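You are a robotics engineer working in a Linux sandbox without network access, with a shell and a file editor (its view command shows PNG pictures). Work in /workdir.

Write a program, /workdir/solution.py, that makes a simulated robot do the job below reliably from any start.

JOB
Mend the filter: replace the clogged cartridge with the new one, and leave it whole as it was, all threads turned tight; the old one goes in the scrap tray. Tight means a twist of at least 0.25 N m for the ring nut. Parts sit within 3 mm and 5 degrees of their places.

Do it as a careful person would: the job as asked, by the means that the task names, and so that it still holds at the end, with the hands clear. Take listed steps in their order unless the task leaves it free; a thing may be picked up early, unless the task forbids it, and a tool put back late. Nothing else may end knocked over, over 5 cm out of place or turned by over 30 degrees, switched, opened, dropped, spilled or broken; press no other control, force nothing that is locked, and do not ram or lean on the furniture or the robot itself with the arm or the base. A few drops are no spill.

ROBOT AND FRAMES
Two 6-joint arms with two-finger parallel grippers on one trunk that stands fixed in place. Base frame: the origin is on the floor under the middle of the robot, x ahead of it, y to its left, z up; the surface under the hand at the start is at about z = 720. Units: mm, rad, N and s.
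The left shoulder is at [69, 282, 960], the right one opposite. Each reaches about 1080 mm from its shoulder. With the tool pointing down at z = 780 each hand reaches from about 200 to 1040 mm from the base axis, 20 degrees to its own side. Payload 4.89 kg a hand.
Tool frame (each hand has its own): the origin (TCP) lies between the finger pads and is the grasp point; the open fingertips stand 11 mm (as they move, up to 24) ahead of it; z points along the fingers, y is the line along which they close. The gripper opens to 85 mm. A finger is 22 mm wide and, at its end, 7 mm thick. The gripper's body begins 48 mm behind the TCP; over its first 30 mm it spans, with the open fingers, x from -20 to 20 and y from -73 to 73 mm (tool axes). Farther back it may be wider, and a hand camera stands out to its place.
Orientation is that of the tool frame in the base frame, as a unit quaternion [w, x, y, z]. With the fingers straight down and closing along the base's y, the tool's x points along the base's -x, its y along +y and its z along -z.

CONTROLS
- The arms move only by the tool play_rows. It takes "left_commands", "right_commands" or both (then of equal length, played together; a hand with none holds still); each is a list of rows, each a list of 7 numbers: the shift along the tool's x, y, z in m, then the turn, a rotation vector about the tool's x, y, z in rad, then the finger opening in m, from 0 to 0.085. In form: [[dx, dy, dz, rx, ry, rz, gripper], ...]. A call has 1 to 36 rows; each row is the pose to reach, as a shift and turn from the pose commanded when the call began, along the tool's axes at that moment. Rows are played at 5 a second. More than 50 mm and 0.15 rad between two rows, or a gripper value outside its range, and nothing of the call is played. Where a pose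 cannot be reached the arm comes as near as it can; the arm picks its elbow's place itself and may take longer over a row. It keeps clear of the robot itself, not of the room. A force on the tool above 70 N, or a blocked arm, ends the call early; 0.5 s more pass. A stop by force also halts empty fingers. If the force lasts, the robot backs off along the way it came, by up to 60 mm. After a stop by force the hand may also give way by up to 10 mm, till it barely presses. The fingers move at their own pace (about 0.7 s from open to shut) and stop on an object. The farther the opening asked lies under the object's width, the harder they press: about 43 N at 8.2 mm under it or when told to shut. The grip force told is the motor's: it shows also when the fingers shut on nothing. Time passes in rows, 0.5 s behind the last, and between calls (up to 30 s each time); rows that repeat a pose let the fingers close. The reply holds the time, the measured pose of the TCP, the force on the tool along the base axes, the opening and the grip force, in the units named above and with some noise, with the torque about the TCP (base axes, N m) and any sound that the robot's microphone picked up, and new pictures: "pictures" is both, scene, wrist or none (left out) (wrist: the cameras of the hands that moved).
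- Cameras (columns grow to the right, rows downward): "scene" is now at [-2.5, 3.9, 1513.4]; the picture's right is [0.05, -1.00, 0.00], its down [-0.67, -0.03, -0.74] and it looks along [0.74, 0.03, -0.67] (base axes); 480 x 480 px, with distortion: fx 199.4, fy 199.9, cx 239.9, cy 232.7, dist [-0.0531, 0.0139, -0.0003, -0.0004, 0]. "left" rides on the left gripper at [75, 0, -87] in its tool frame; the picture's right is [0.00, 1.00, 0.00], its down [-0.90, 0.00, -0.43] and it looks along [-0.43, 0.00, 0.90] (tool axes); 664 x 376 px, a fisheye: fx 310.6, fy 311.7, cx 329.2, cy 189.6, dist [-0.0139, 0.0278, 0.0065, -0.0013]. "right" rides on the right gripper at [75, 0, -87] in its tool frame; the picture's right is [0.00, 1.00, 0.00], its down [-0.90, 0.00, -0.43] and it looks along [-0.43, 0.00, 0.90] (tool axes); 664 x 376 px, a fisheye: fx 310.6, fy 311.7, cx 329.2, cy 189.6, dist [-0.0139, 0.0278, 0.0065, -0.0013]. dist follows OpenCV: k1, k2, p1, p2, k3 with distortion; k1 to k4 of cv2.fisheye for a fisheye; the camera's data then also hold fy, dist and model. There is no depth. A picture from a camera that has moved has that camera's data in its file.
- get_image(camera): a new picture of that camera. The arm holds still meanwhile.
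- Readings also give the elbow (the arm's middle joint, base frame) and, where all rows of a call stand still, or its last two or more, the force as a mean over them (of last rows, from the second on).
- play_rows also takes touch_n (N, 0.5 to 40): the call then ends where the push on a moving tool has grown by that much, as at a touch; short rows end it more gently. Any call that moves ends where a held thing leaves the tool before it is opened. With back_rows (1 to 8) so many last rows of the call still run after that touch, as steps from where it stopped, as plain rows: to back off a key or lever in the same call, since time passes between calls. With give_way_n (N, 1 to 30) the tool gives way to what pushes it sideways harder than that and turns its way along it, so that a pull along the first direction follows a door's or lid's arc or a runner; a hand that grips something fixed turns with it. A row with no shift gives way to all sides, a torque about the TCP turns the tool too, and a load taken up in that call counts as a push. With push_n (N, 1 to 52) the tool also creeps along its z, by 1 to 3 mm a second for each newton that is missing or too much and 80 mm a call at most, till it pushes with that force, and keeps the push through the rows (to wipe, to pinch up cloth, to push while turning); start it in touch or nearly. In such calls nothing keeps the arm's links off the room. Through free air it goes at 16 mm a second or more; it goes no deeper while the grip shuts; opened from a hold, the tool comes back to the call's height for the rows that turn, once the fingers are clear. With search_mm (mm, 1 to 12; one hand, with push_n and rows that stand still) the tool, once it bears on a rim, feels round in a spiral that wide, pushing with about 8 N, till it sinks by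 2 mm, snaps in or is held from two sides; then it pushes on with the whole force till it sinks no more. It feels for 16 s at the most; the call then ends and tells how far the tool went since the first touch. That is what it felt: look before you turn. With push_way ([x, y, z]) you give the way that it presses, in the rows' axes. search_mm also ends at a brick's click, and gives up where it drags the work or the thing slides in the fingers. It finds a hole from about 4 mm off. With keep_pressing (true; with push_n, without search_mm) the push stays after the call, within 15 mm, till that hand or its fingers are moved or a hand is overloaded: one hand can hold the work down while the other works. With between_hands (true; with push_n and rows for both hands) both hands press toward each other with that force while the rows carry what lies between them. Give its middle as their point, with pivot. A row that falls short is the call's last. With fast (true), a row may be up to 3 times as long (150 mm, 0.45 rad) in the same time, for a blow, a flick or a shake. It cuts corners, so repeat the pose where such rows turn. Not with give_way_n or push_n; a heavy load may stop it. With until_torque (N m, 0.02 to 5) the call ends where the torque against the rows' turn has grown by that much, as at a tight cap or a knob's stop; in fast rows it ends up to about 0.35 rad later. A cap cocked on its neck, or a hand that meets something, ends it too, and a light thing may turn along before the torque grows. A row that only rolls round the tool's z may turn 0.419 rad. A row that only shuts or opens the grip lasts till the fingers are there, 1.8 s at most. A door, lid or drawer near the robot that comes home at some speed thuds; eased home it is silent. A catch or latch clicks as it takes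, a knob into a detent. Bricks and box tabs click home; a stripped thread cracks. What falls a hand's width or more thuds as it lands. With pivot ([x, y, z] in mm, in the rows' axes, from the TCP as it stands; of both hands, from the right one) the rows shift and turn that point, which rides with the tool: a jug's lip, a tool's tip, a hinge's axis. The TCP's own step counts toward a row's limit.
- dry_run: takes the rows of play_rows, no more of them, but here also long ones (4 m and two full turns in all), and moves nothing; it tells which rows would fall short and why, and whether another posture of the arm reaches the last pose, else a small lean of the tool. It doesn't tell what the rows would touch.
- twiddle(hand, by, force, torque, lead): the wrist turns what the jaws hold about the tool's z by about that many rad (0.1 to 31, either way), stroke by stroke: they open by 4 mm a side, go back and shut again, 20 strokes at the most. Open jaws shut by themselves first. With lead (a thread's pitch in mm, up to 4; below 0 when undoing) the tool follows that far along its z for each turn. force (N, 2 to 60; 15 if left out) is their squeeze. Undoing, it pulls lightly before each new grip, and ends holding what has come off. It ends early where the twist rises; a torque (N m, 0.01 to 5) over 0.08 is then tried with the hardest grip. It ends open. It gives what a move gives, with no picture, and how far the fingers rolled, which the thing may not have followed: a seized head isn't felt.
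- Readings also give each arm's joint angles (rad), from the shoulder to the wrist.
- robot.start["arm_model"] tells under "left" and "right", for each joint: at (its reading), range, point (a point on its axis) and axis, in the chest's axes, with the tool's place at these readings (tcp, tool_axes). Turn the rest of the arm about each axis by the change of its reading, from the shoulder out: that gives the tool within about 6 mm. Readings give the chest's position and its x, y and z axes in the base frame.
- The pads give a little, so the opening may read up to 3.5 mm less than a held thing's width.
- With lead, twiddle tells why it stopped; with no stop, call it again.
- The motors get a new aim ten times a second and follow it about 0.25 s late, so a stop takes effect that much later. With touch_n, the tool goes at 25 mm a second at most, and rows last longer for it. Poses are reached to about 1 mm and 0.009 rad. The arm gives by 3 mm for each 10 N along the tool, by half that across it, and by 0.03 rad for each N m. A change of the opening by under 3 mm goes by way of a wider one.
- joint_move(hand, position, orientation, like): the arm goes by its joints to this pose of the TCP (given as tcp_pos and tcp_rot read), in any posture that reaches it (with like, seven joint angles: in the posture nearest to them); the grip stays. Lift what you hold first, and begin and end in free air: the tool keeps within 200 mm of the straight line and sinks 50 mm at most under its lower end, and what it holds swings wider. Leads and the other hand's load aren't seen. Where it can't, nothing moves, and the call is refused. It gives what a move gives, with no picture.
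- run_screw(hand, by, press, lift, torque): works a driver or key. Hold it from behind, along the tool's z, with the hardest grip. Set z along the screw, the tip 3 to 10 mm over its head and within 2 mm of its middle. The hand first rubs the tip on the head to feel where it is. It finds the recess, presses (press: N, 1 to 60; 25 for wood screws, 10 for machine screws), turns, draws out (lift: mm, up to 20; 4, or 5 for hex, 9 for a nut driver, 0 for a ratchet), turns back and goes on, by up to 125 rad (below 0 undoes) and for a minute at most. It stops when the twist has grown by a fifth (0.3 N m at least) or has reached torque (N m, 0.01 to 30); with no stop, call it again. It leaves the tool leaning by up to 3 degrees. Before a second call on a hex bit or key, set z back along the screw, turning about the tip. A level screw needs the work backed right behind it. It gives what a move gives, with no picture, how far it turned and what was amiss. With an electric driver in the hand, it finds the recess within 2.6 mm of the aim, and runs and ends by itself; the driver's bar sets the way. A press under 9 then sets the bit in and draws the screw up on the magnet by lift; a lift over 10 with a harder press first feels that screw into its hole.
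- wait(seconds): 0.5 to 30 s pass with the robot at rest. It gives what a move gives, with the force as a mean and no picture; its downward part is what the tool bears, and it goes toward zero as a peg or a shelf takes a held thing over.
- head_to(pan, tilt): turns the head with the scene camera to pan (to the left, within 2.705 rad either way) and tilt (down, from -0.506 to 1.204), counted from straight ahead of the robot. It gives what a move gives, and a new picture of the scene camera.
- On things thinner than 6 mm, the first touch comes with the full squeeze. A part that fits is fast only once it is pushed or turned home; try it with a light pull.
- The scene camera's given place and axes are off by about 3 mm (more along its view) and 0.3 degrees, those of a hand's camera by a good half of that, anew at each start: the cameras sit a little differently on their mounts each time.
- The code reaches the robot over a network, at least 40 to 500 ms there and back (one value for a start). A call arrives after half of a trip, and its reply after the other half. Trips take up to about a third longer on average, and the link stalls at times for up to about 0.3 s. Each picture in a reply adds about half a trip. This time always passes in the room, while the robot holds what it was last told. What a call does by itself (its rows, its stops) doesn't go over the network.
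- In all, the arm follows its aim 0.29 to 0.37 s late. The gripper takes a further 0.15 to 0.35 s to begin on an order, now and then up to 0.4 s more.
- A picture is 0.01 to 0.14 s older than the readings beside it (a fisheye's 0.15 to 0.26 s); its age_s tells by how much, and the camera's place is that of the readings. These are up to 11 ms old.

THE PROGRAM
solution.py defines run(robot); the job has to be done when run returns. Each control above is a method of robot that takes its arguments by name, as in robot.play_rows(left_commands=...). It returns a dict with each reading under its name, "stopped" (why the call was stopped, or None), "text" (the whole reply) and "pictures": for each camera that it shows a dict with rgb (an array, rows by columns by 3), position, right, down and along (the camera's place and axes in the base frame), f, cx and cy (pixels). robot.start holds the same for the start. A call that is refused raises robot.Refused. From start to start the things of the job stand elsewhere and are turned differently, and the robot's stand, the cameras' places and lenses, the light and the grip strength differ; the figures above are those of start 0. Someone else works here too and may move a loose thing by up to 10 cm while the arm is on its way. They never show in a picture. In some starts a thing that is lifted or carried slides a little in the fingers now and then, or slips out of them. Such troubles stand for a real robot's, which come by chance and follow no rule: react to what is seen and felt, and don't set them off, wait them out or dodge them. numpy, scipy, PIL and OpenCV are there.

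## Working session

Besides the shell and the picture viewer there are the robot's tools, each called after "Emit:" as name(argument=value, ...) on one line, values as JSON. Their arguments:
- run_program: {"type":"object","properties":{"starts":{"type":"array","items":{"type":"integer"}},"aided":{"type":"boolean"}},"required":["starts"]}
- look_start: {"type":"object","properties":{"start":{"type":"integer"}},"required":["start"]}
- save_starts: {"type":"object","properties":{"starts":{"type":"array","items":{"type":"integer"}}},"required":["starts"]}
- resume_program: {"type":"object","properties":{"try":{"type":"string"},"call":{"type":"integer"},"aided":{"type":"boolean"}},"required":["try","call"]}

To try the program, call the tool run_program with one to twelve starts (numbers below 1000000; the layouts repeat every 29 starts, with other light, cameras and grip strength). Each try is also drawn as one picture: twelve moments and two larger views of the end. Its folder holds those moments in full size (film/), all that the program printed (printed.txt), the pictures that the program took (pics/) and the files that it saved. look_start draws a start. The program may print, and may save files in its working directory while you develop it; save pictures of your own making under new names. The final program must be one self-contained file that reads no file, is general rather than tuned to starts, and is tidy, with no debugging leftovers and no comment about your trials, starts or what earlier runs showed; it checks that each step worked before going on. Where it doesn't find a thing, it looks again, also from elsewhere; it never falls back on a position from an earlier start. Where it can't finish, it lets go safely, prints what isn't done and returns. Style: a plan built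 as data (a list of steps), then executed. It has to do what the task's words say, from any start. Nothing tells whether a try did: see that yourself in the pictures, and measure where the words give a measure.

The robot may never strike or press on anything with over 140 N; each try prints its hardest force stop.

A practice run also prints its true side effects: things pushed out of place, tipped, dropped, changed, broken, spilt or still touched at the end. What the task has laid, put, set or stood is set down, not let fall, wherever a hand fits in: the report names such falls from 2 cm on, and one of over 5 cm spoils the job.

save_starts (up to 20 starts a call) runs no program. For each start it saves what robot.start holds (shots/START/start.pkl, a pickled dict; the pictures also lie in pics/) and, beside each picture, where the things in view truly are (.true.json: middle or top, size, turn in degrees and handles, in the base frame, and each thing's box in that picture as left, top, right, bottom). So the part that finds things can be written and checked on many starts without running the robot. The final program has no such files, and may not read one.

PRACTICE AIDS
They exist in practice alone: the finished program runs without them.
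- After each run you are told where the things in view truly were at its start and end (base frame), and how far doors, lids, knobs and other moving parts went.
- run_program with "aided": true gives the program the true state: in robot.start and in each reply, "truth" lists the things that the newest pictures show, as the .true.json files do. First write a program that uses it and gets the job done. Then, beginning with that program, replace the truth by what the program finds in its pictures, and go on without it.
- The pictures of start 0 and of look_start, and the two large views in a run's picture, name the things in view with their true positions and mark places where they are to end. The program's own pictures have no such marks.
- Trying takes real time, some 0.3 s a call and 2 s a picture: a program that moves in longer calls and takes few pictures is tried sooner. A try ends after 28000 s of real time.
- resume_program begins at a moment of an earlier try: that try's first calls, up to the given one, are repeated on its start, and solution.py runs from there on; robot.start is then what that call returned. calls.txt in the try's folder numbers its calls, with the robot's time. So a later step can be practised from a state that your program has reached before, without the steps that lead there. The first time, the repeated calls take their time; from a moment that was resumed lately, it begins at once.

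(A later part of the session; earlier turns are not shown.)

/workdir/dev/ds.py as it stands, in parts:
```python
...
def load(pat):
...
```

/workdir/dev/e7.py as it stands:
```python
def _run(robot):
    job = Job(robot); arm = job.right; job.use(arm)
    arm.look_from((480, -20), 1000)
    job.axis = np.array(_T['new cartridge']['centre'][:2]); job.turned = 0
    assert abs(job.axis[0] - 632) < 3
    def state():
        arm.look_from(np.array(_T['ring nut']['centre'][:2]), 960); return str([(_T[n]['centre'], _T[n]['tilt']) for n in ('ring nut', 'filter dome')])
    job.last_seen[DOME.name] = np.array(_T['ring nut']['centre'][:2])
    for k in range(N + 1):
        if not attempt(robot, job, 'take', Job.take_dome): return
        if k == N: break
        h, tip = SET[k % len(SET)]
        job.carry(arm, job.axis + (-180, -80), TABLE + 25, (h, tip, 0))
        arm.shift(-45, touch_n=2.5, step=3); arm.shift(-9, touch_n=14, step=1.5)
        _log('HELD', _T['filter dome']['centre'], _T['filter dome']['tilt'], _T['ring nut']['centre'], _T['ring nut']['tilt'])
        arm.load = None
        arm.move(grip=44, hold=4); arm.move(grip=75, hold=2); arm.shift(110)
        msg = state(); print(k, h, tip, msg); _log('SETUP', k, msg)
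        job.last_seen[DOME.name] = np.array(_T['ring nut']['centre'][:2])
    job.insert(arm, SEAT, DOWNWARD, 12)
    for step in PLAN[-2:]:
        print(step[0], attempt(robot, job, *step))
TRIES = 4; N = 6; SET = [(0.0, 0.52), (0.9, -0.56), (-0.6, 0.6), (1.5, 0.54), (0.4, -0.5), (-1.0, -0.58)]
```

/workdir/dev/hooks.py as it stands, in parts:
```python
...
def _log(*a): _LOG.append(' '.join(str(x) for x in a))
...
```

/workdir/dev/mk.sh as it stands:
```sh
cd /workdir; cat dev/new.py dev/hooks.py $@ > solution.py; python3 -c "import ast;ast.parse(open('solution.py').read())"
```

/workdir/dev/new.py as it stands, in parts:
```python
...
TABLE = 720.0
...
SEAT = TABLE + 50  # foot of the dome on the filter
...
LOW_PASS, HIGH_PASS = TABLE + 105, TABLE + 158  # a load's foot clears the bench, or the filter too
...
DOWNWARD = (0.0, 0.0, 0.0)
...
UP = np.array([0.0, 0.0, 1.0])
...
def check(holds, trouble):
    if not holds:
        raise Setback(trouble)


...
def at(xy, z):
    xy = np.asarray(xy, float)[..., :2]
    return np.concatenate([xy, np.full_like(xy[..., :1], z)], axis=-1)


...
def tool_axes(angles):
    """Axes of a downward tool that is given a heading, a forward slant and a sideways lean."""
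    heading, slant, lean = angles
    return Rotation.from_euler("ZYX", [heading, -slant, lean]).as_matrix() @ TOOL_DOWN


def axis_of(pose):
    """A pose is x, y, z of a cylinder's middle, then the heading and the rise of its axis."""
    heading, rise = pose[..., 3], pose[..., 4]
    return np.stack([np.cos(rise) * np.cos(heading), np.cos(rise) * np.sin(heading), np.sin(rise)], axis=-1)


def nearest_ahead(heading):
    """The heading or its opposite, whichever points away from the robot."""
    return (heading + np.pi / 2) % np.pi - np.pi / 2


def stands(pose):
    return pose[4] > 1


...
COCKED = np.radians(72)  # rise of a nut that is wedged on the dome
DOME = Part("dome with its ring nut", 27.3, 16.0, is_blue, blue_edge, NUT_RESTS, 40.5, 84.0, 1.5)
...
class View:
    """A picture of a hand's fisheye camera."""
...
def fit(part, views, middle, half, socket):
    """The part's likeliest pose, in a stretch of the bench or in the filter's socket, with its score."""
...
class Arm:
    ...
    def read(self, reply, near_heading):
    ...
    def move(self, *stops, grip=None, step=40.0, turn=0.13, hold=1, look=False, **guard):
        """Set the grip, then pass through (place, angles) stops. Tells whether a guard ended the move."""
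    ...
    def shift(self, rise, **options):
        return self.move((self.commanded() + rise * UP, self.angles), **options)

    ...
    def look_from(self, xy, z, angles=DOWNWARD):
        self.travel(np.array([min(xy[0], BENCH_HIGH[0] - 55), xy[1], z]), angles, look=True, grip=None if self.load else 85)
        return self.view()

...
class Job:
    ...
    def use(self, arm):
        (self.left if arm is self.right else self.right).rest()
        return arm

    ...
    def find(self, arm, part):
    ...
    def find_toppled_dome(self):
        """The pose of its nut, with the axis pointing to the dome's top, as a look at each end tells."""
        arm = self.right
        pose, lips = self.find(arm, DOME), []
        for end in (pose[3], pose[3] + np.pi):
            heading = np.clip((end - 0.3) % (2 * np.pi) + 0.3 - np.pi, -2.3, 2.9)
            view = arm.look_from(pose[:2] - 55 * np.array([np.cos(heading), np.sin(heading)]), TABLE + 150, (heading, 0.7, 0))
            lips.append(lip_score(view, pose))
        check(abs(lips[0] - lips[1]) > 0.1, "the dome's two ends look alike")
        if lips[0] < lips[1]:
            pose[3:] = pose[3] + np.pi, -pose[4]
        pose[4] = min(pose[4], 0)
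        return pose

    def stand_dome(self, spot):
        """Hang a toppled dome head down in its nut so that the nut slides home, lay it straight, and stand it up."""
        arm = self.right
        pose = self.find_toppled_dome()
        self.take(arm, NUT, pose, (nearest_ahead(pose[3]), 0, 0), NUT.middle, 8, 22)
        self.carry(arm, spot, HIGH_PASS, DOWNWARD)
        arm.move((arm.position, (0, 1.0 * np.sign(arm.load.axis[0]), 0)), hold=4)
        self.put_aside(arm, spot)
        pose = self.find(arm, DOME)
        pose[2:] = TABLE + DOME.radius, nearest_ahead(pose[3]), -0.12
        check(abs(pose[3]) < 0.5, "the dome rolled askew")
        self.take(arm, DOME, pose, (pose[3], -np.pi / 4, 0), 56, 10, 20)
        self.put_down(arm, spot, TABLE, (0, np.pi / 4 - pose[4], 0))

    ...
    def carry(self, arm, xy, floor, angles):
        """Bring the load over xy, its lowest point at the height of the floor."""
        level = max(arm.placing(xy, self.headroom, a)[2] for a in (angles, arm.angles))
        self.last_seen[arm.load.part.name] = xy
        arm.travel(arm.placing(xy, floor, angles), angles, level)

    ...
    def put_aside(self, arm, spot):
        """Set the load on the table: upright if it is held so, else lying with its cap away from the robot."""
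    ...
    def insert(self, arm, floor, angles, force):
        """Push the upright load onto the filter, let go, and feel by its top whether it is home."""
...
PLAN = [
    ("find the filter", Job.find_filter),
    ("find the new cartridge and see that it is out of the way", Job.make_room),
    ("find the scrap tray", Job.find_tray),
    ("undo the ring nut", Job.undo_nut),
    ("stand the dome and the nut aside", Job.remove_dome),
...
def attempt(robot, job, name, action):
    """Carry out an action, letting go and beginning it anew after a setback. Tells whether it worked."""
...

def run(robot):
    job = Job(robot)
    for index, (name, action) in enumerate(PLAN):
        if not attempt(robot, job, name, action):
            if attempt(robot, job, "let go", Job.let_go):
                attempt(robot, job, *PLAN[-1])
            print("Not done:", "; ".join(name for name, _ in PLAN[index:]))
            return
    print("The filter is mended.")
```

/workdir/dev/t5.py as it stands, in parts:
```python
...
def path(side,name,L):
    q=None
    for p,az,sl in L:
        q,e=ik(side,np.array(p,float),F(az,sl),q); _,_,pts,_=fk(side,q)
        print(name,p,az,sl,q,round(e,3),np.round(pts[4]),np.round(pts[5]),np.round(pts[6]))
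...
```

```bash
cd /workdir; grep -B3 -A4 "^HELD" runs/041_start121/log.txt | cut -c1-120 | grep -v "^--" | head -50; grep -c SETBACK runs/041_start121/log.txt; grep "FIT dome.* 2 " runs/04[01]_start121/log.txt | awk '{print $8,$9}' | tr '\n' ' '
```

```text
11 [356] r run/_run (442.1,-45.6,787.1) (0.00,-0.53,-0.00) F(-0.2,-0.7,0.1) Mz 0.0 op 40.0 33.1 ['stopped in row 8 (righ
       filter dome [451.0, -46.0, 771.0] -91.0 29 in tool (0.4,-0.4,18.4)
       ring nut [468.0, -46.0, 738.0] -39.0 19 in tool (2.2,-0.3,55.5)
HELD [451.0, -46.0, 771.0] 29 [468.0, -46.0, 738.0] 19
12 [358] r run/_run (442.0,-45.6,787.1) (0.00,-0.53,-0.00) F(0.4,0.0,-0.6) Mz 0.01 op 44.4 0.0 
       CHANGED filter dome [451.0, -46.0, 771.0] [478.0, -45.0, 762.0] -91.0 0
       CHANGED ring nut [468.0, -46.0, 738.0] [478.0, -45.0, 729.0] -37.0 0
13 [360] r run/_run (442.0,-45.6,787.1) (0.00,-0.53,-0.00) F(0.2,-0.4,-0.2) Mz -0.02 op 75.2 0.1 
25 [392] r run/_run (458.4,-35.7,780.9) (0.90,0.56,0.01) F(0.5,-0.1,0.1) Mz 0.01 op 40.2 32.8 ['stopped in row 8 (right 
       filter dome [451.0, -45.0, 767.0] -39.0 33 in tool (2.6,-0.1,18.1)
       ring nut [440.0, -58.0, 740.0] 11.0 26 in tool (2.5,0.3,50.0)
HELD [451.0, -45.0, 767.0] 33 [440.0, -58.0, 740.0] 26
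26 [395] r run/_run (458.5,-35.6,781.3) (0.90,0.57,0.00) F(0.9,0.6,1.2) Mz 0.02 op 44.5 0.1 
       CHANGED filter dome [451.0, -45.0, 767.0] [466.0, -30.0, 760.0] -40.0 62
       CHANGED ring nut [440.0, -58.0, 740.0] [451.0, -47.0, 748.0] -1.0 55
27 [396] r run/_run (458.5,-35.6,781.3) (0.90,0.57,0.00) F(0.3,0.0,-0.6) Mz 0.01 op 75.6 0.0 
72 [525] r run/_run (443.7,-39.7,782.2) (-0.59,-0.61,0.00) F(0.6,-0.8,-0.4) Mz -0.01 op 39.3 32.2 ['stopped in row 8 (ri
       filter dome [450.0, -44.0, 767.0] -115.0 35 in tool (2.4,-0.0,16.8)
       ring nut [465.0, -54.0, 740.0] -70.0 25 in tool (2.9,0.0,49.3)
HELD [450.0, -44.0, 767.0] 35 [465.0, -54.0, 740.0] 25
73 [527] r run/_run (443.6,-39.3,783.9) (-0.60,-0.60,0.00) F(-0.7,0.5,4.0) Mz -0.01 op 45.5 4.6 
       CHANGED filter dome [450.0, -44.0, 767.0] [429.0, -29.0, 761.0] -120.0 68
       CHANGED ring nut [465.0, -54.0, 740.0] [453.0, -46.0, 748.0] -86.0 59
74 [528] r run/_run (443.6,-39.4,781.9) (-0.60,-0.60,0.00) F(-0.3,0.6,0.5) Mz 0.0 op 75.0 0.1 
124 [668] r run/_run (451.7,-54.5,784.9) (1.49,-0.54,0.00) F(0.7,0.0,-1.0) Mz -0.01 op 39.3 29.7 ['stopped in row 7 (rig
       filter dome [452.0, -46.0, 770.0] -175.0 30 in tool (0.4,0.3,17.1)
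       ring nut [454.0, -30.0, 737.0] -130.0 17 in tool (3.6,-0.5,53.7)
HELD [452.0, -46.0, 770.0] 30 [454.0, -30.0, 737.0] 17
125 [670] r run/_run (451.6,-54.5,785.2) (1.49,-0.54,0.00) F(0.2,-0.3,-0.4) Mz 0.01 op 44.2 0.2 
       CHANGED filter dome [452.0, -46.0, 770.0] [454.0, -22.0, 762.0] -173.0 0
       CHANGED ring nut [454.0, -30.0, 737.0] [454.0, -22.0, 729.0] -128.0 0
126 [672] r run/_run (451.6,-54.5,785.2) (1.49,-0.54,0.00) F(0.1,-0.2,0.2) Mz -0.03 op 74.9 0.1 
138 [705] r run/_run (459.6,-41.8,784.6) (0.40,0.51,-0.00) F(0.8,-0.5,0.7) Mz 0.0 op 39.4 30.6 ['stopped in row 6 (right
       filter dome [451.0, -45.0, 770.0] -149.0 29 in tool (1.0,0.4,17.2)
       ring nut [436.0, -52.0, 737.0] -105.0 16 in tool (-0.6,-0.2,54.1)
HELD [451.0, -45.0, 770.0] 29 [436.0, -52.0, 737.0] 16
139 [707] r run/_run (458.5,-41.8,784.4) (0.40,0.51,-0.00) F(0.4,-0.7,-0.1) Mz -0.01 op 44.0 0.1 
       CHANGED filter dome [451.0, -45.0, 770.0] [429.0, -54.0, 762.0] -151.0 0
       CHANGED ring nut [436.0, -52.0, 737.0] [429.0, -54.0, 729.0] -106.0 0
140 [709] r run/_run (458.5,-41.8,784.4) (0.40,0.51,-0.00) F(0.6,0.4,-0.1) Mz -0.01 op 75.2 0.2 
151 [740] r run/_run (457.8,-53.8,781.3) (-1.00,0.59,-0.01) F(-0.7,-0.5,1.3) Mz 0.03 op 39.8 29.9 ['stopped in row 7 (ri
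       filter dome [451.0, -44.0, 769.0] 157.0 34 in tool (3.1,-0.3,16.8)
       ring nut [441.0, -28.0, 739.0] -162.0 22 in tool (2.2,0.1,52.3)
HELD [451.0, -44.0, 769.0] 34 [441.0, -28.0, 739.0] 22
152 [742] r run/_run (456.8,-53.7,781.3) (-1.00,0.58,-0.00) F(-0.1,-0.1,0.4) Mz 0.01 op 44.6 0.0 
       CHANGED filter dome [451.0, -44.0, 769.0] [436.0, -17.0, 762.0] 151.0 0
       CHANGED ring nut [441.0, -28.0, 739.0] [436.0, -17.0, 729.0] -164.0 0
153 [744] r run/_run (456.8,-53.7,781.3) (-1.00,0.58,-0.00) F(-0.4,0.3,-0.3) Mz 0.02 op 75.2 0.1 
0
2 0.87 2 0.87 2 0.88 2 0.87 2 0.86 2 0.88 2 0.87 2 0.88 2 0.87 2 0.86 2 0.88 2 1.10 2 1.14 2 0.87 2 0.93 2 0.94 2 0.96 2 1.04 2 0.86 2 0.88 2 0.85 2 0.85 
```

```bash
cd /workdir; python3 - <<'E'
s=open('dev/e7.py').read()
a=s.index("        job.carry(arm, job.axis"); b=s.index("        _log('HELD'")
s=s[:a]+'''        job.carry(arm, job.axis + (-180, -80), TABLE + 25, (h, 0, 0))
        arm.shift(-45, touch_n=2.5, step=3)
        d = -np.sign(tip) * np.array([np.cos(h), np.sin(h), 0])
        pivot = at(_T['filter dome']['centre'], TABLE) + 23.5 * d
        rel = (pivot - arm.position) @ arm.axes
        arm.move(*[(pivot - tool_axes((h, t, 0)) @ rel - 0.7 * UP, (h, t, 0)) for t in np.linspace(0, tip, 14)[1:]], hold=3)
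'''+s[b:]
s=s.replace("SET = [(0.0, 0.52), (0.9, -0.56), (-0.6, 0.6), (1.5, 0.54), (0.4, -0.5), (-1.0, -0.58)]","SET = [(0.0, 0.49), (0.9, -0.51), (-0.6, 0.47), (1.5, 0.5), (0.4, -0.48), (-1.0, -0.53)]")
s=s.replace("    job.insert(arm, SEAT, DOWNWARD, 12)\n    for step in PLAN[-2:]:\n        print(step[0], attempt(robot, job, *step))\n","    job.insert(arm, SEAT, DOWNWARD, 12)\n")
open('dev/e7.py','w').write(s)
E
sh dev/mk.sh dev/e7.py
```

```text
(no output)
```

Emit:
resume_program(try="019_start121", call=109, aided=true)

```text
start 121: the program ran to its end; ended at 616 s after 101 calls; force stops 0; side effects: none; picture: runs/042_start121/film.png
truly, at the start (base frame, mm): filter dome middle [632.0, 35.0, 812.0], turned -90.0 degrees; new cartridge middle [610.0, 208.0, 754.0], turned 90.0 degrees; ring nut middle [632.0, 35.0, 769.0], turned -90.0 degrees; scrap tray top [557.0, -245.0, 724.0], turned -90.0 degrees; scrap tray middle [557.0, -245.0, 735.0], turned -90.0 degrees; cartridge rack middle [567.0, 305.0, 732.0], turned -90.0 degrees; brass stem middle [532.0, -450.0, 759.0], turned -90.0 degrees; brass stem middle [482.0, -450.0, 759.0], turned -90.0 degrees; air coupling middle [582.0, -450.0, 757.0], turned -90.0 degrees; brass stem middle [432.0, -450.0, 759.0], turned -90.0 degrees; filter leaflet middle [794.0, -68.0, 853.0], turned -96.0 degrees; brass stem middle [532.0, -500.0, 759.0], turned -90.0 degrees; brass stem middle [482.0, -500.0, 759.0], turned -90.0 degrees; exhaust silencer middle [582.0, -500.0, 758.0], turned -90.0 degrees; brass stem middle [432.0, -500.0, 759.0], turned -90.0 degrees; stem rack middle [507.0, -475.0, 733.0], turned -90.0 degrees
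truly, at the end (base frame, mm): filter dome middle [632.0, 35.0, 812.0], turned -25.0 degrees; new cartridge middle [632.0, 35.0, 801.0], turned 90.0 degrees; ring nut middle [632.0, 35.0, 777.0], turned 22.0 degrees; clogged cartridge middle [565.0, -240.0, 738.0], turned -90.0 degrees; scrap tray top [557.0, -245.0, 724.0], turned -90.0 degrees; filter leaflet middle [794.0, -68.0, 853.0], turned -96.0 degrees; cartridge rack middle [567.0, 305.0, 732.0], turned -90.0 degrees; black hose plug middle [444.0, 569.0, 727.0], turned -146.0 degrees; blue hose plug middle [394.0, 569.0, 727.0], turned -146.0 degrees; yellow lead plug middle [494.0, 569.0, 727.0], turned -146.0 degrees; scrap tray middle [557.0, -245.0, 735.0], turned -90.0 degrees
0 0.0 0.49 [([469.0, -44.0, 729.0], 0), ([469.0, -44.0, 762.0], 0)]
1 0.9 -0.51 [([452.0, -47.0, 729.0], 0), ([452.0, -47.0, 762.0], 0)]
2 -0.6 0.47 [([462.0, -51.0, 729.0], 0), ([462.0, -51.0, 762.0], 0)]
3 1.5 0.5 [([453.0, -37.0, 729.0], 0), ([453.0, -39.0, 762.0], 0)]
4 0.4 -0.48 [([450.0, -44.0, 729.0], 0), ([450.0, -44.0, 762.0], 0)]
5 -1.0 -0.53 [([451.0, -43.0, 729.0], 0), ([450.0, -42.0, 762.0], 0)]
```

```bash
cd /workdir; grep -h "^HELD\|SETBACK" runs/042_start121/log.txt
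```

```text
HELD [428.0, -47.0, 770.0] 27 [444.0, -47.0, 737.0] 18
HELD [465.0, -29.0, 768.0] 28 [456.0, -40.0, 738.0] 20
HELD [433.0, -32.0, 769.0] 27 [446.0, -40.0, 736.0] 14
HELD [449.0, -69.0, 769.0] 28 [451.0, -54.0, 736.0] 15
HELD [470.0, -36.0, 769.0] 28 [456.0, -42.0, 736.0] 14
HELD [464.0, -64.0, 770.0] 30 [455.0, -49.0, 737.0] 17
```

```bash
cd /workdir; python3 - <<'E'
s=open('dev/new.py').read()
def rep(a,b):
    global s
    assert s.count(a)==1,(s.count(a),a)
    s=s.replace(a,b)
rep("        self.carry(arm, spot, HIGH_PASS, DOWNWARD)\n","        self.carry(arm, self.axis + (-150, -120), HIGH_PASS, DOWNWARD)\n")
open('dev/new.py','w').write(s)
E
cat > dev/t16.py <<'E'
import sys,pickle,numpy as np
sys.path.insert(0,'dev')
import new as S
wrong=0;n=0
for name,pics,c,tilt in pickle.load(open('/tmp/nuts.pkl','rb')):
    vs=[S.View(*p) for p in pics]
    s,p=S.fit(S.DOME,vs,c[:2],(20,20),np.array([632,35.]))
    if abs(p[4])>0.85 and p[2]<S.TABLE+30: p=S.upright_or_cocked(p,vs)
    n+=1
    if (p[4]<=S.COCKED)!=(tilt>5): wrong+=1; print('WRONG',name,p)
    if tilt>5:
        ang=(S.nearest_ahead(p[3]),0,0); R=S.tool_axes(ang); ax=S.axis_of(p)@R*[1,0,1]
        h={'427a':-0.48,'427b':-0.48}.get(name,-0.13); true=S.axis_of(np.array([0,0,0,h,np.radians(62)]))
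        R2=S.tool_axes((0,-1.4*np.arcsin(ax[0]),0))
        grip=S.at(p,S.TABLE)+60*S.axis_of(p); mid=c+15*np.array([np.cos(h),np.sin(h),0])+[0,0,29]
        off=grip-mid; off-=(off@true)*true
        print(name,p.round(2),'grip off the true axis',off.round(1),'tilt at set-down %.1f deg'%np.degrees(np.arccos((R2@(true@R))[2])))
print(n,wrong)
E
python3 dev/t16.py
cat > dev/e8.py <<'E'

_uoc = upright_or_cocked; _F = dict(n=0, h=0)
def upright_or_cocked(nut, views):
    p = _uoc(nut, views)
    if _F['n'] > 0: _F['n'] -= 1; p[3:] = _F['h'], COCKED
    return p
def _run(robot):
    job = Job(robot); arm = job.right; job.use(arm)
    arm.look_from((480, -20), 1000)
    job.axis = np.array(_T['new cartridge']['centre'][:2]); job.turned = 0
    assert abs(job.axis[0] - 632) < 3
    job.last_seen[DOME.name] = np.array(_T['ring nut']['centre'][:2])
    for h in (0.0, 2.4, 4.3):
        _F.update(n=2, h=h)
        if not attempt(robot, job, 'take', Job.take_dome): return
        print(h, [(_T[n]['centre'], _T[n]['tilt']) for n in ('ring nut', 'filter dome')])
        job.put_aside(arm, job.axis + (-160, -135))
E
sh dev/mk.sh dev/e8.py
```

```text
427a [ 476.   -103.    737.5     5.5     1.26] grip off the true axis [-3.7 -4.8  0.5] tilt at set-down 8.3 deg
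427b [ 476.25 -103.    737.5     5.5     1.26] grip off the true axis [-3.5 -4.8  0.5] tilt at set-down 8.3 deg
030_start126:142 [371.25  16.5  735.25   0.     1.26] grip off the true axis [-1.   2.1  0.7] tilt at set-down 4.3 deg
110 0
```

Emit:
resume_program(try="019_start121", call=109, aided=true)

```text
start 121: the program ran to its end; ended at 501 s after 66 calls; force stops 0; side effects: none; picture: runs/043_start121/film.png
truly, at the start (base frame, mm): filter dome middle [632.0, 35.0, 812.0], turned -90.0 degrees; new cartridge middle [610.0, 208.0, 754.0], turned 90.0 degrees; ring nut middle [632.0, 35.0, 769.0], turned -90.0 degrees; scrap tray top [557.0, -245.0, 724.0], turned -90.0 degrees; scrap tray middle [557.0, -245.0, 735.0], turned -90.0 degrees; cartridge rack middle [567.0, 305.0, 732.0], turned -90.0 degrees; brass stem middle [532.0, -450.0, 759.0], turned -90.0 degrees; brass stem middle [482.0, -450.0, 759.0], turned -90.0 degrees; air coupling middle [582.0, -450.0, 757.0], turned -90.0 degrees; brass stem middle [432.0, -450.0, 759.0], turned -90.0 degrees; filter leaflet middle [794.0, -68.0, 853.0], turned -96.0 degrees; brass stem middle [532.0, -500.0, 759.0], turned -90.0 degrees; brass stem middle [482.0, -500.0, 759.0], turned -90.0 degrees; exhaust silencer middle [582.0, -500.0, 758.0], turned -90.0 degrees; brass stem middle [432.0, -500.0, 759.0], turned -90.0 degrees; stem rack middle [507.0, -475.0, 733.0], turned -90.0 degrees
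truly, at the end (base frame, mm): filter dome middle [470.0, -100.0, 762.0], turned -36.0 degrees; new cartridge middle [632.0, 35.0, 801.0], turned 90.0 degrees; ring nut middle [469.0, -100.0, 729.0], turned 7.0 degrees; clogged cartridge middle [565.0, -240.0, 738.0], turned -90.0 degrees; scrap tray top [557.0, -245.0, 724.0], turned -90.0 degrees; scrap tray middle [557.0, -245.0, 735.0], turned -90.0 degrees; black hose plug middle [444.0, 569.0, 727.0], turned -146.0 degrees; blue hose plug middle [394.0, 569.0, 727.0], turned -146.0 degrees; yellow lead plug middle [494.0, 569.0, 727.0], turned -146.0 degrees; filter leaflet middle [794.0, -68.0, 853.0], turned -96.0 degrees; cartridge rack middle [567.0, 305.0, 732.0], turned -90.0 degrees; brass stem middle [482.0, -450.0, 759.0], turned -90.0 degrees; brass stem middle [432.0, -450.0, 759.0], turned -90.0 degrees; brass stem middle [532.0, -450.0, 759.0], turned -90.0 degrees; air coupling middle [582.0, -450.0, 757.0], turned -90.0 degrees; stem rack middle [507.0, -475.0, 733.0], turned -90.0 degrees
take: the fingers missed the dome with its ring nut
0.0 [([474.0, -98.0, 745.0], 0), ([473.0, -97.0, 787.0], 0)]
2.4 [([410.0, -171.0, 744.0], 0), ([410.0, -171.0, 787.0], 0)]
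take: the fingers missed the dome with its ring nut
4.3 [([472.0, -97.0, 744.0], 0), ([472.0, -97.0, 787.0], 0)]
```

```bash
cd /workdir; grep -v "look_from\|settle" runs/043_start121/log.txt | cut -c1-140 | head -70
```

```text
STEP take errs (0.0,0.0,0.0) (0.0,0.0,0.0) turned 0.00
    FIT dome with its ring nut 2 0.88 (478.00,-96.00,730.50,0.00,1.57) err (2.0,0.0,1.5)
    FIT dome with its ring nut 2 0.88 (478.00,-96.25,731.50,0.00,1.57) err (2.0,-0.2,2.5)
7 [347] r straighten_dome/take (496.7,-93.8,830.9) (-0.00,-0.00,-0.00) F(0.2,-0.1,0.1) Mz -0.03 op 79.0 0.1 
    HOVER dome with its ring nut 0.87 (0.0,0.0)
9 [352] r straighten_dome/take (496.3,-97.4,777.0) (0.00,0.00,0.00) F(-0.2,-0.4,-0.3) Mz 0.0 op 79.0 0.0 
10 [354] r straighten_dome/take (496.5,-97.4,777.2) (0.00,-0.00,0.00) F(0.3,-1.1,-0.2) Mz 0.02 op 30.9 1.3 
SETBACK Setback('the fingers missed the dome with its ring nut')
11 [356] r attempt/let_go (495.2,-97.6,895.6) (0.00,-0.00,0.00) F(-0.2,-0.4,0.8) Mz 0.0 op 46.0 0.2 
    FIT dome with its ring nut 2 0.89 (475.75,-97.75,731.25,0.00,1.57) err (1.8,0.2,2.2)
14 [366] r take_dome/take (477.5,-100.2,833.5) (0.00,-0.00,-0.00) F(0.0,-0.6,0.0) Mz -0.01 op 71.1 0.1 
    HOVER dome with its ring nut 1.07 (0.0,0.0)
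16 [370] r take_dome/take (474.2,-96.9,779.2) (0.00,-0.00,0.01) F(0.6,-0.7,-0.5) Mz -0.05 op 71.1 0.1 
17 [372] r take_dome/take (474.2,-96.8,779.3) (0.00,-0.00,0.01) F(-0.6,-0.1,-0.4) Mz -0.01 op 39.9 31.1 
18 [374] r take_dome/take (473.9,-97.2,804.6) (0.00,-0.00,0.01) F(0.4,0.1,-1.2) Mz 0.0 op 39.9 30.9 
       filter dome [473.0, -97.0, 787.0] -90.0 0 in tool (0.9,0.1,17.6)
       ring nut [474.0, -98.0, 745.0] -38.0 0 in tool (-0.1,-1.2,59.6)
    SLIDE dome with its ring nut 0.86 (0.0,0.0,1.0) err (1.4,1.2,2.8)
19 [377] r put_down/carry (470.0,-98.7,814.5) (0.00,0.01,0.00) F(-0.4,0.8,-2.0) Mz 0.04 op 39.9 31.0 
       filter dome [469.0, -99.0, 797.0] -90.0 0 in tool (0.9,-0.3,17.5)
       ring nut [469.0, -100.0, 755.0] -38.0 0 in tool (0.6,-1.3,59.5)
20 [380] r put_aside/put_down (471.2,-99.2,779.3) (0.00,0.01,0.00) F(-0.4,0.3,-1.6) Mz 0.01 op 39.9 30.6 ['stopped in row 2 (right hand): th
       filter dome [471.0, -99.0, 762.0] -90.0 0 in tool (0.1,0.2,17.3)
       ring nut [470.0, -100.0, 729.0] -38.0 0 in tool (0.9,-0.8,50.3)
21 [382] r put_down/release (471.1,-99.2,779.4) (0.00,0.01,0.00) F(-1.0,0.3,-0.2) Mz 0.02 op 62.2 0.1 
22 [383] r put_down/release (469.5,-100.1,893.7) (0.00,0.01,0.00) F(-0.2,-0.3,0.2) Mz 0.0 op 62.2 0.1 
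STEP take errs (0.0,0.0,0.0) (0.0,0.0,0.0) turned 0.00
    FIT dome with its ring nut 2 0.87 (472.50,-99.50,731.25,0.00,1.57) err (2.5,0.5,2.2)
    FIT dome with its ring nut 2 0.87 (473.00,-99.50,729.75,0.00,1.57) err (3.0,0.5,0.8)
28 [401] r straighten_dome/take (458.1,-87.8,833.3) (-0.74,-0.00,0.00) F(0.4,0.3,-0.8) Mz -0.01 op 79.3 0.1 
    HOVER dome with its ring nut 0.93 (0.0,-3.0)
30 [406] r straighten_dome/take (460.3,-85.7,777.5) (-0.74,-0.00,0.00) F(0.0,0.0,-0.5) Mz 0.03 op 79.3 0.0 
31 [408] r straighten_dome/take (460.2,-85.8,777.7) (-0.74,-0.00,-0.00) F(0.3,-0.4,0.0) Mz 0.0 op 37.4 28.9 
32 [410] r straighten_dome/take (460.0,-86.3,801.2) (-0.74,-0.00,0.00) F(-0.4,-0.3,-2.0) Mz 0.02 op 37.4 29.5 
       filter dome [472.0, -98.0, 786.0] -91.0 0 in tool (-16.7,-0.5,15.2)
       ring nut [472.0, -98.0, 743.0] -38.0 0 in tool (-16.6,-0.6,58.2)
    SLIDE dome with its ring nut 0.36 (0.0,0.0,-6.0) err (1.7,-0.7,-4.0)
33 [415] r put_down/carry (426.8,-171.9,816.0) (-0.00,0.43,-0.00) F(-0.1,-0.7,-1.9) Mz 0.03 op 37.4 28.6 
       filter dome [435.0, -172.0, 795.0] -51.0 25 in tool (-16.2,-0.0,15.6)
       ring nut [418.0, -172.0, 756.0] 4.0 25 in tool (-17.1,0.0,58.2)
34 [417] r straighten_dome/put_down (425.8,-171.4,791.8) (-0.00,0.43,-0.00) F(0.1,-0.9,-1.6) Mz -0.02 op 37.4 29.2 ['stopped in row 1 (right
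       filter dome [434.0, -171.0, 771.0] -51.0 25 in tool (-16.2,0.4,15.4)
       ring nut [420.0, -172.0, 736.0] 4.0 14 in tool (-18.2,-0.5,53.1)
35 [419] r put_down/release (426.3,-171.1,792.6) (-0.00,0.43,-0.00) F(0.1,-0.2,-0.2) Mz 0.0 op 62.7 0.0 
       CHANGED filter dome [434.0, -171.0, 771.0] [410.0, -171.0, 762.0] -44.0 0
       CHANGED ring nut [420.0, -172.0, 736.0] [410.0, -171.0, 729.0] 3.0 0
36 [420] r put_down/release (426.1,-173.3,894.4) (-0.00,0.44,-0.00) F(-0.5,-0.4,0.6) Mz 0.0 op 62.7 0.1 
    FIT dome with its ring nut 2 0.84 (412.20,-170.70,732.25,0.00,1.57) err (2.2,0.3,3.2)
39 [430] r take_dome/take (412.2,-170.2,834.5) (0.01,0.01,-0.01) F(0.8,0.2,0.9) Mz -0.01 op 70.5 0.1 
    HOVER dome with its ring nut 1.07 (0.0,0.0)
40 [433] r take_dome/take (413.5,-171.2,780.1) (0.00,0.00,0.00) F(-0.2,-0.2,0.5) Mz 0.03 op 70.5 0.1 
41 [435] r take_dome/take (413.4,-171.3,780.1) (-0.01,0.00,-0.00) F(-0.2,-0.7,-0.4) Mz -0.02 op 40.1 31.3 
42 [437] r take_dome/take (413.5,-171.4,804.9) (-0.01,0.00,-0.00) F(0.7,0.7,-2.2) Mz -0.03 op 40.1 31.8 
       filter dome [410.0, -171.0, 787.0] -44.0 0 in tool (3.5,0.4,17.9)
       ring nut [410.0, -171.0, 744.0] 3.0 0 in tool (3.4,0.4,60.9)
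    SLIDE dome with its ring nut 0.75 (0.0,0.0,2.0) err (2.3,-0.4,4.3)
43 [440] r put_down/carry (471.1,-100.9,814.9) (0.00,-0.01,0.00) F(-0.2,0.0,-2.1) Mz 0.04 op 40.1 31.0 
       filter dome [468.0, -101.0, 797.0] -44.0 0 in tool (3.2,-0.2,17.9)
       ring nut [469.0, -101.0, 754.0] 4.0 0 in tool (2.6,-0.3,60.9)
44 [443] r put_aside/put_down (471.1,-99.9,779.9) (0.00,-0.01,0.00) F(0.4,0.9,-1.4) Mz -0.01 op 40.1 30.4 ['stopped in row 2 (right hand): t
       filter dome [468.0, -100.0, 762.0] -43.0 0 in tool (3.2,-0.2,17.9)
       ring nut [468.0, -100.0, 729.0] 4.0 0 in tool (3.4,-0.3,50.9)
45 [445] r put_down/release (470.7,-100.0,780.1) (0.00,-0.01,0.00) F(0.3,-0.6,0.8) Mz -0.02 op 62.1 0.0 
46 [446] r put_down/release (472.1,-99.2,894.5) (0.00,-0.01,0.00) F(0.3,-0.1,-0.3) Mz 0.05 op 62.1 0.1 
STEP take errs (0.0,0.0,0.0) (0.0,0.0,0.0) turned 0.00
    FIT dome with its ring nut 2 0.88 (470.25,-99.50,731.25,0.00,1.57) err (2.2,0.5,2.2)
    FIT dome with its ring nut 2 0.87 (469.75,-99.50,732.25,0.00,1.57) err (1.8,0.5,3.2)
52 [464] r straighten_dome/take (461.5,-117.6,831.7) (1.16,0.00,0.00) F(-0.2,0.3,-0.4) Mz -0.03 op 78.9 0.1 
    HOVER dome with its ring nut 0.98 (0.0,3.0)
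54 [469] r straighten_dome/take (462.3,-118.0,777.0) (1.15,0.00,-0.00) F(0.3,-0.1,0.1) Mz 0.02 op 78.9 0.0 
```

```bash
cd /workdir; python3 - <<'E'
s=open('dev/new.py').read()
def rep(a,b):
    global s
    assert s.count(a)==1,(s.count(a),a)
    s=s.replace(a,b)
rep('''        pose, lips = self.find(arm, DOME), []
''','''        pose, lips = self.find(arm, DOME), []
        check(not stands(pose), "the dome is not toppled after all")
''')
a=s.index("def run(robot):")
s=s[:a]+'''def run(robot):
    job, steps = Job(robot), list(PLAN)
    while steps and attempt(robot, job, *steps[0]):
        del steps[0]
    if len(steps) > 1 and attempt(robot, job, "let go", Job.let_go) and attempt(robot, job, *steps[-1]):
        del steps[-1]
    print("Not done: " + "; ".join(name for name, _ in steps) if steps else "The filter is mended.")
'''
open('dev/new.py','w').write(s)
E
cp dev/new.py solution.py; cp dev/new.py dev/sol_v5.py; diff dev/sol_v4.py solution.py; grep -n "truth\|open(\|pickle\|TODO\|debug" solution.py
```

```text
152a153
> COCKED = np.radians(72)  # rise of a nut that is wedged on the dome
260a262,268
> def upright_or_cocked(nut, views):
>     """The pose of a nut that lies about level on the table; a cocked one props its dome askew."""
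>     level, upright = refine(DOME, np.r_[nut[:3], 0, np.pi / 2], views)
>     tilted, cocked = max((refine(DOME, np.r_[nut[:3], k * np.pi / 8, COCKED], views) for k in range(16)), key=lambda f: f[0])
>     return cocked if tilted > level + 0.035 else upright
> 
> 
431a440,441
>             if part is DOME and abs(pose[4]) > 0.85 and pose[2] < TABLE + 30:
>                 pose = upright_or_cocked(pose, views)
513,514c523,524
<         if not stands(pose):
<             self.stand_dome()
---
>         if pose[4] <= COCKED:
>             (self.straighten_dome if stands(pose) else self.stand_dome)(self.free_spot(self.right))
516c526
<             check(stands(pose), "the dome did not stay upright")
---
>             check(pose[4] > COCKED, "the dome did not stay upright")
518a529,535
>     def straighten_dome(self, spot):
>         """Lift a dome that stands askew, and set it down straight."""
>         arm = self.right
>         pose = self.find(arm, DOME)
>         self.take(arm, DOME, pose, (nearest_ahead(pose[3]), 0, 0), 60, 0, 38)
>         self.put_down(arm, spot, TABLE, (0, -1.4 * np.arcsin(arm.load.axis[0]), 0))
> 
522a540
>         check(not stands(pose), "the dome is not toppled after all")
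533c551
<     def stand_dome(self):
---
>     def stand_dome(self, spot):
536d553
<         spot = self.free_spot(arm)
539c556
<         self.carry(arm, spot, HIGH_PASS, DOWNWARD)
---
>         self.carry(arm, self.axis + (-150, -120), HIGH_PASS, DOWNWARD)
797,804c814,819
<     job = Job(robot)
<     for index, (name, action) in enumerate(PLAN):
<         if not attempt(robot, job, name, action):
<             if attempt(robot, job, "let go", Job.let_go):
<                 attempt(robot, job, *PLAN[-1])
<             print("Not done:", "; ".join(name for name, _ in PLAN[index:]))
<             return
<     print("The filter is mended.")
---
>     job, steps = Job(robot), list(PLAN)
>     while steps and attempt(robot, job, *steps[0]):
>         del steps[0]
>     if len(steps) > 1 and attempt(robot, job, "let go", Job.let_go) and attempt(robot, job, *steps[-1]):
>         del steps[-1]
>     print("Not done: " + "; ".join(name for name, _ in steps) if steps else "The filter is mended.")
```

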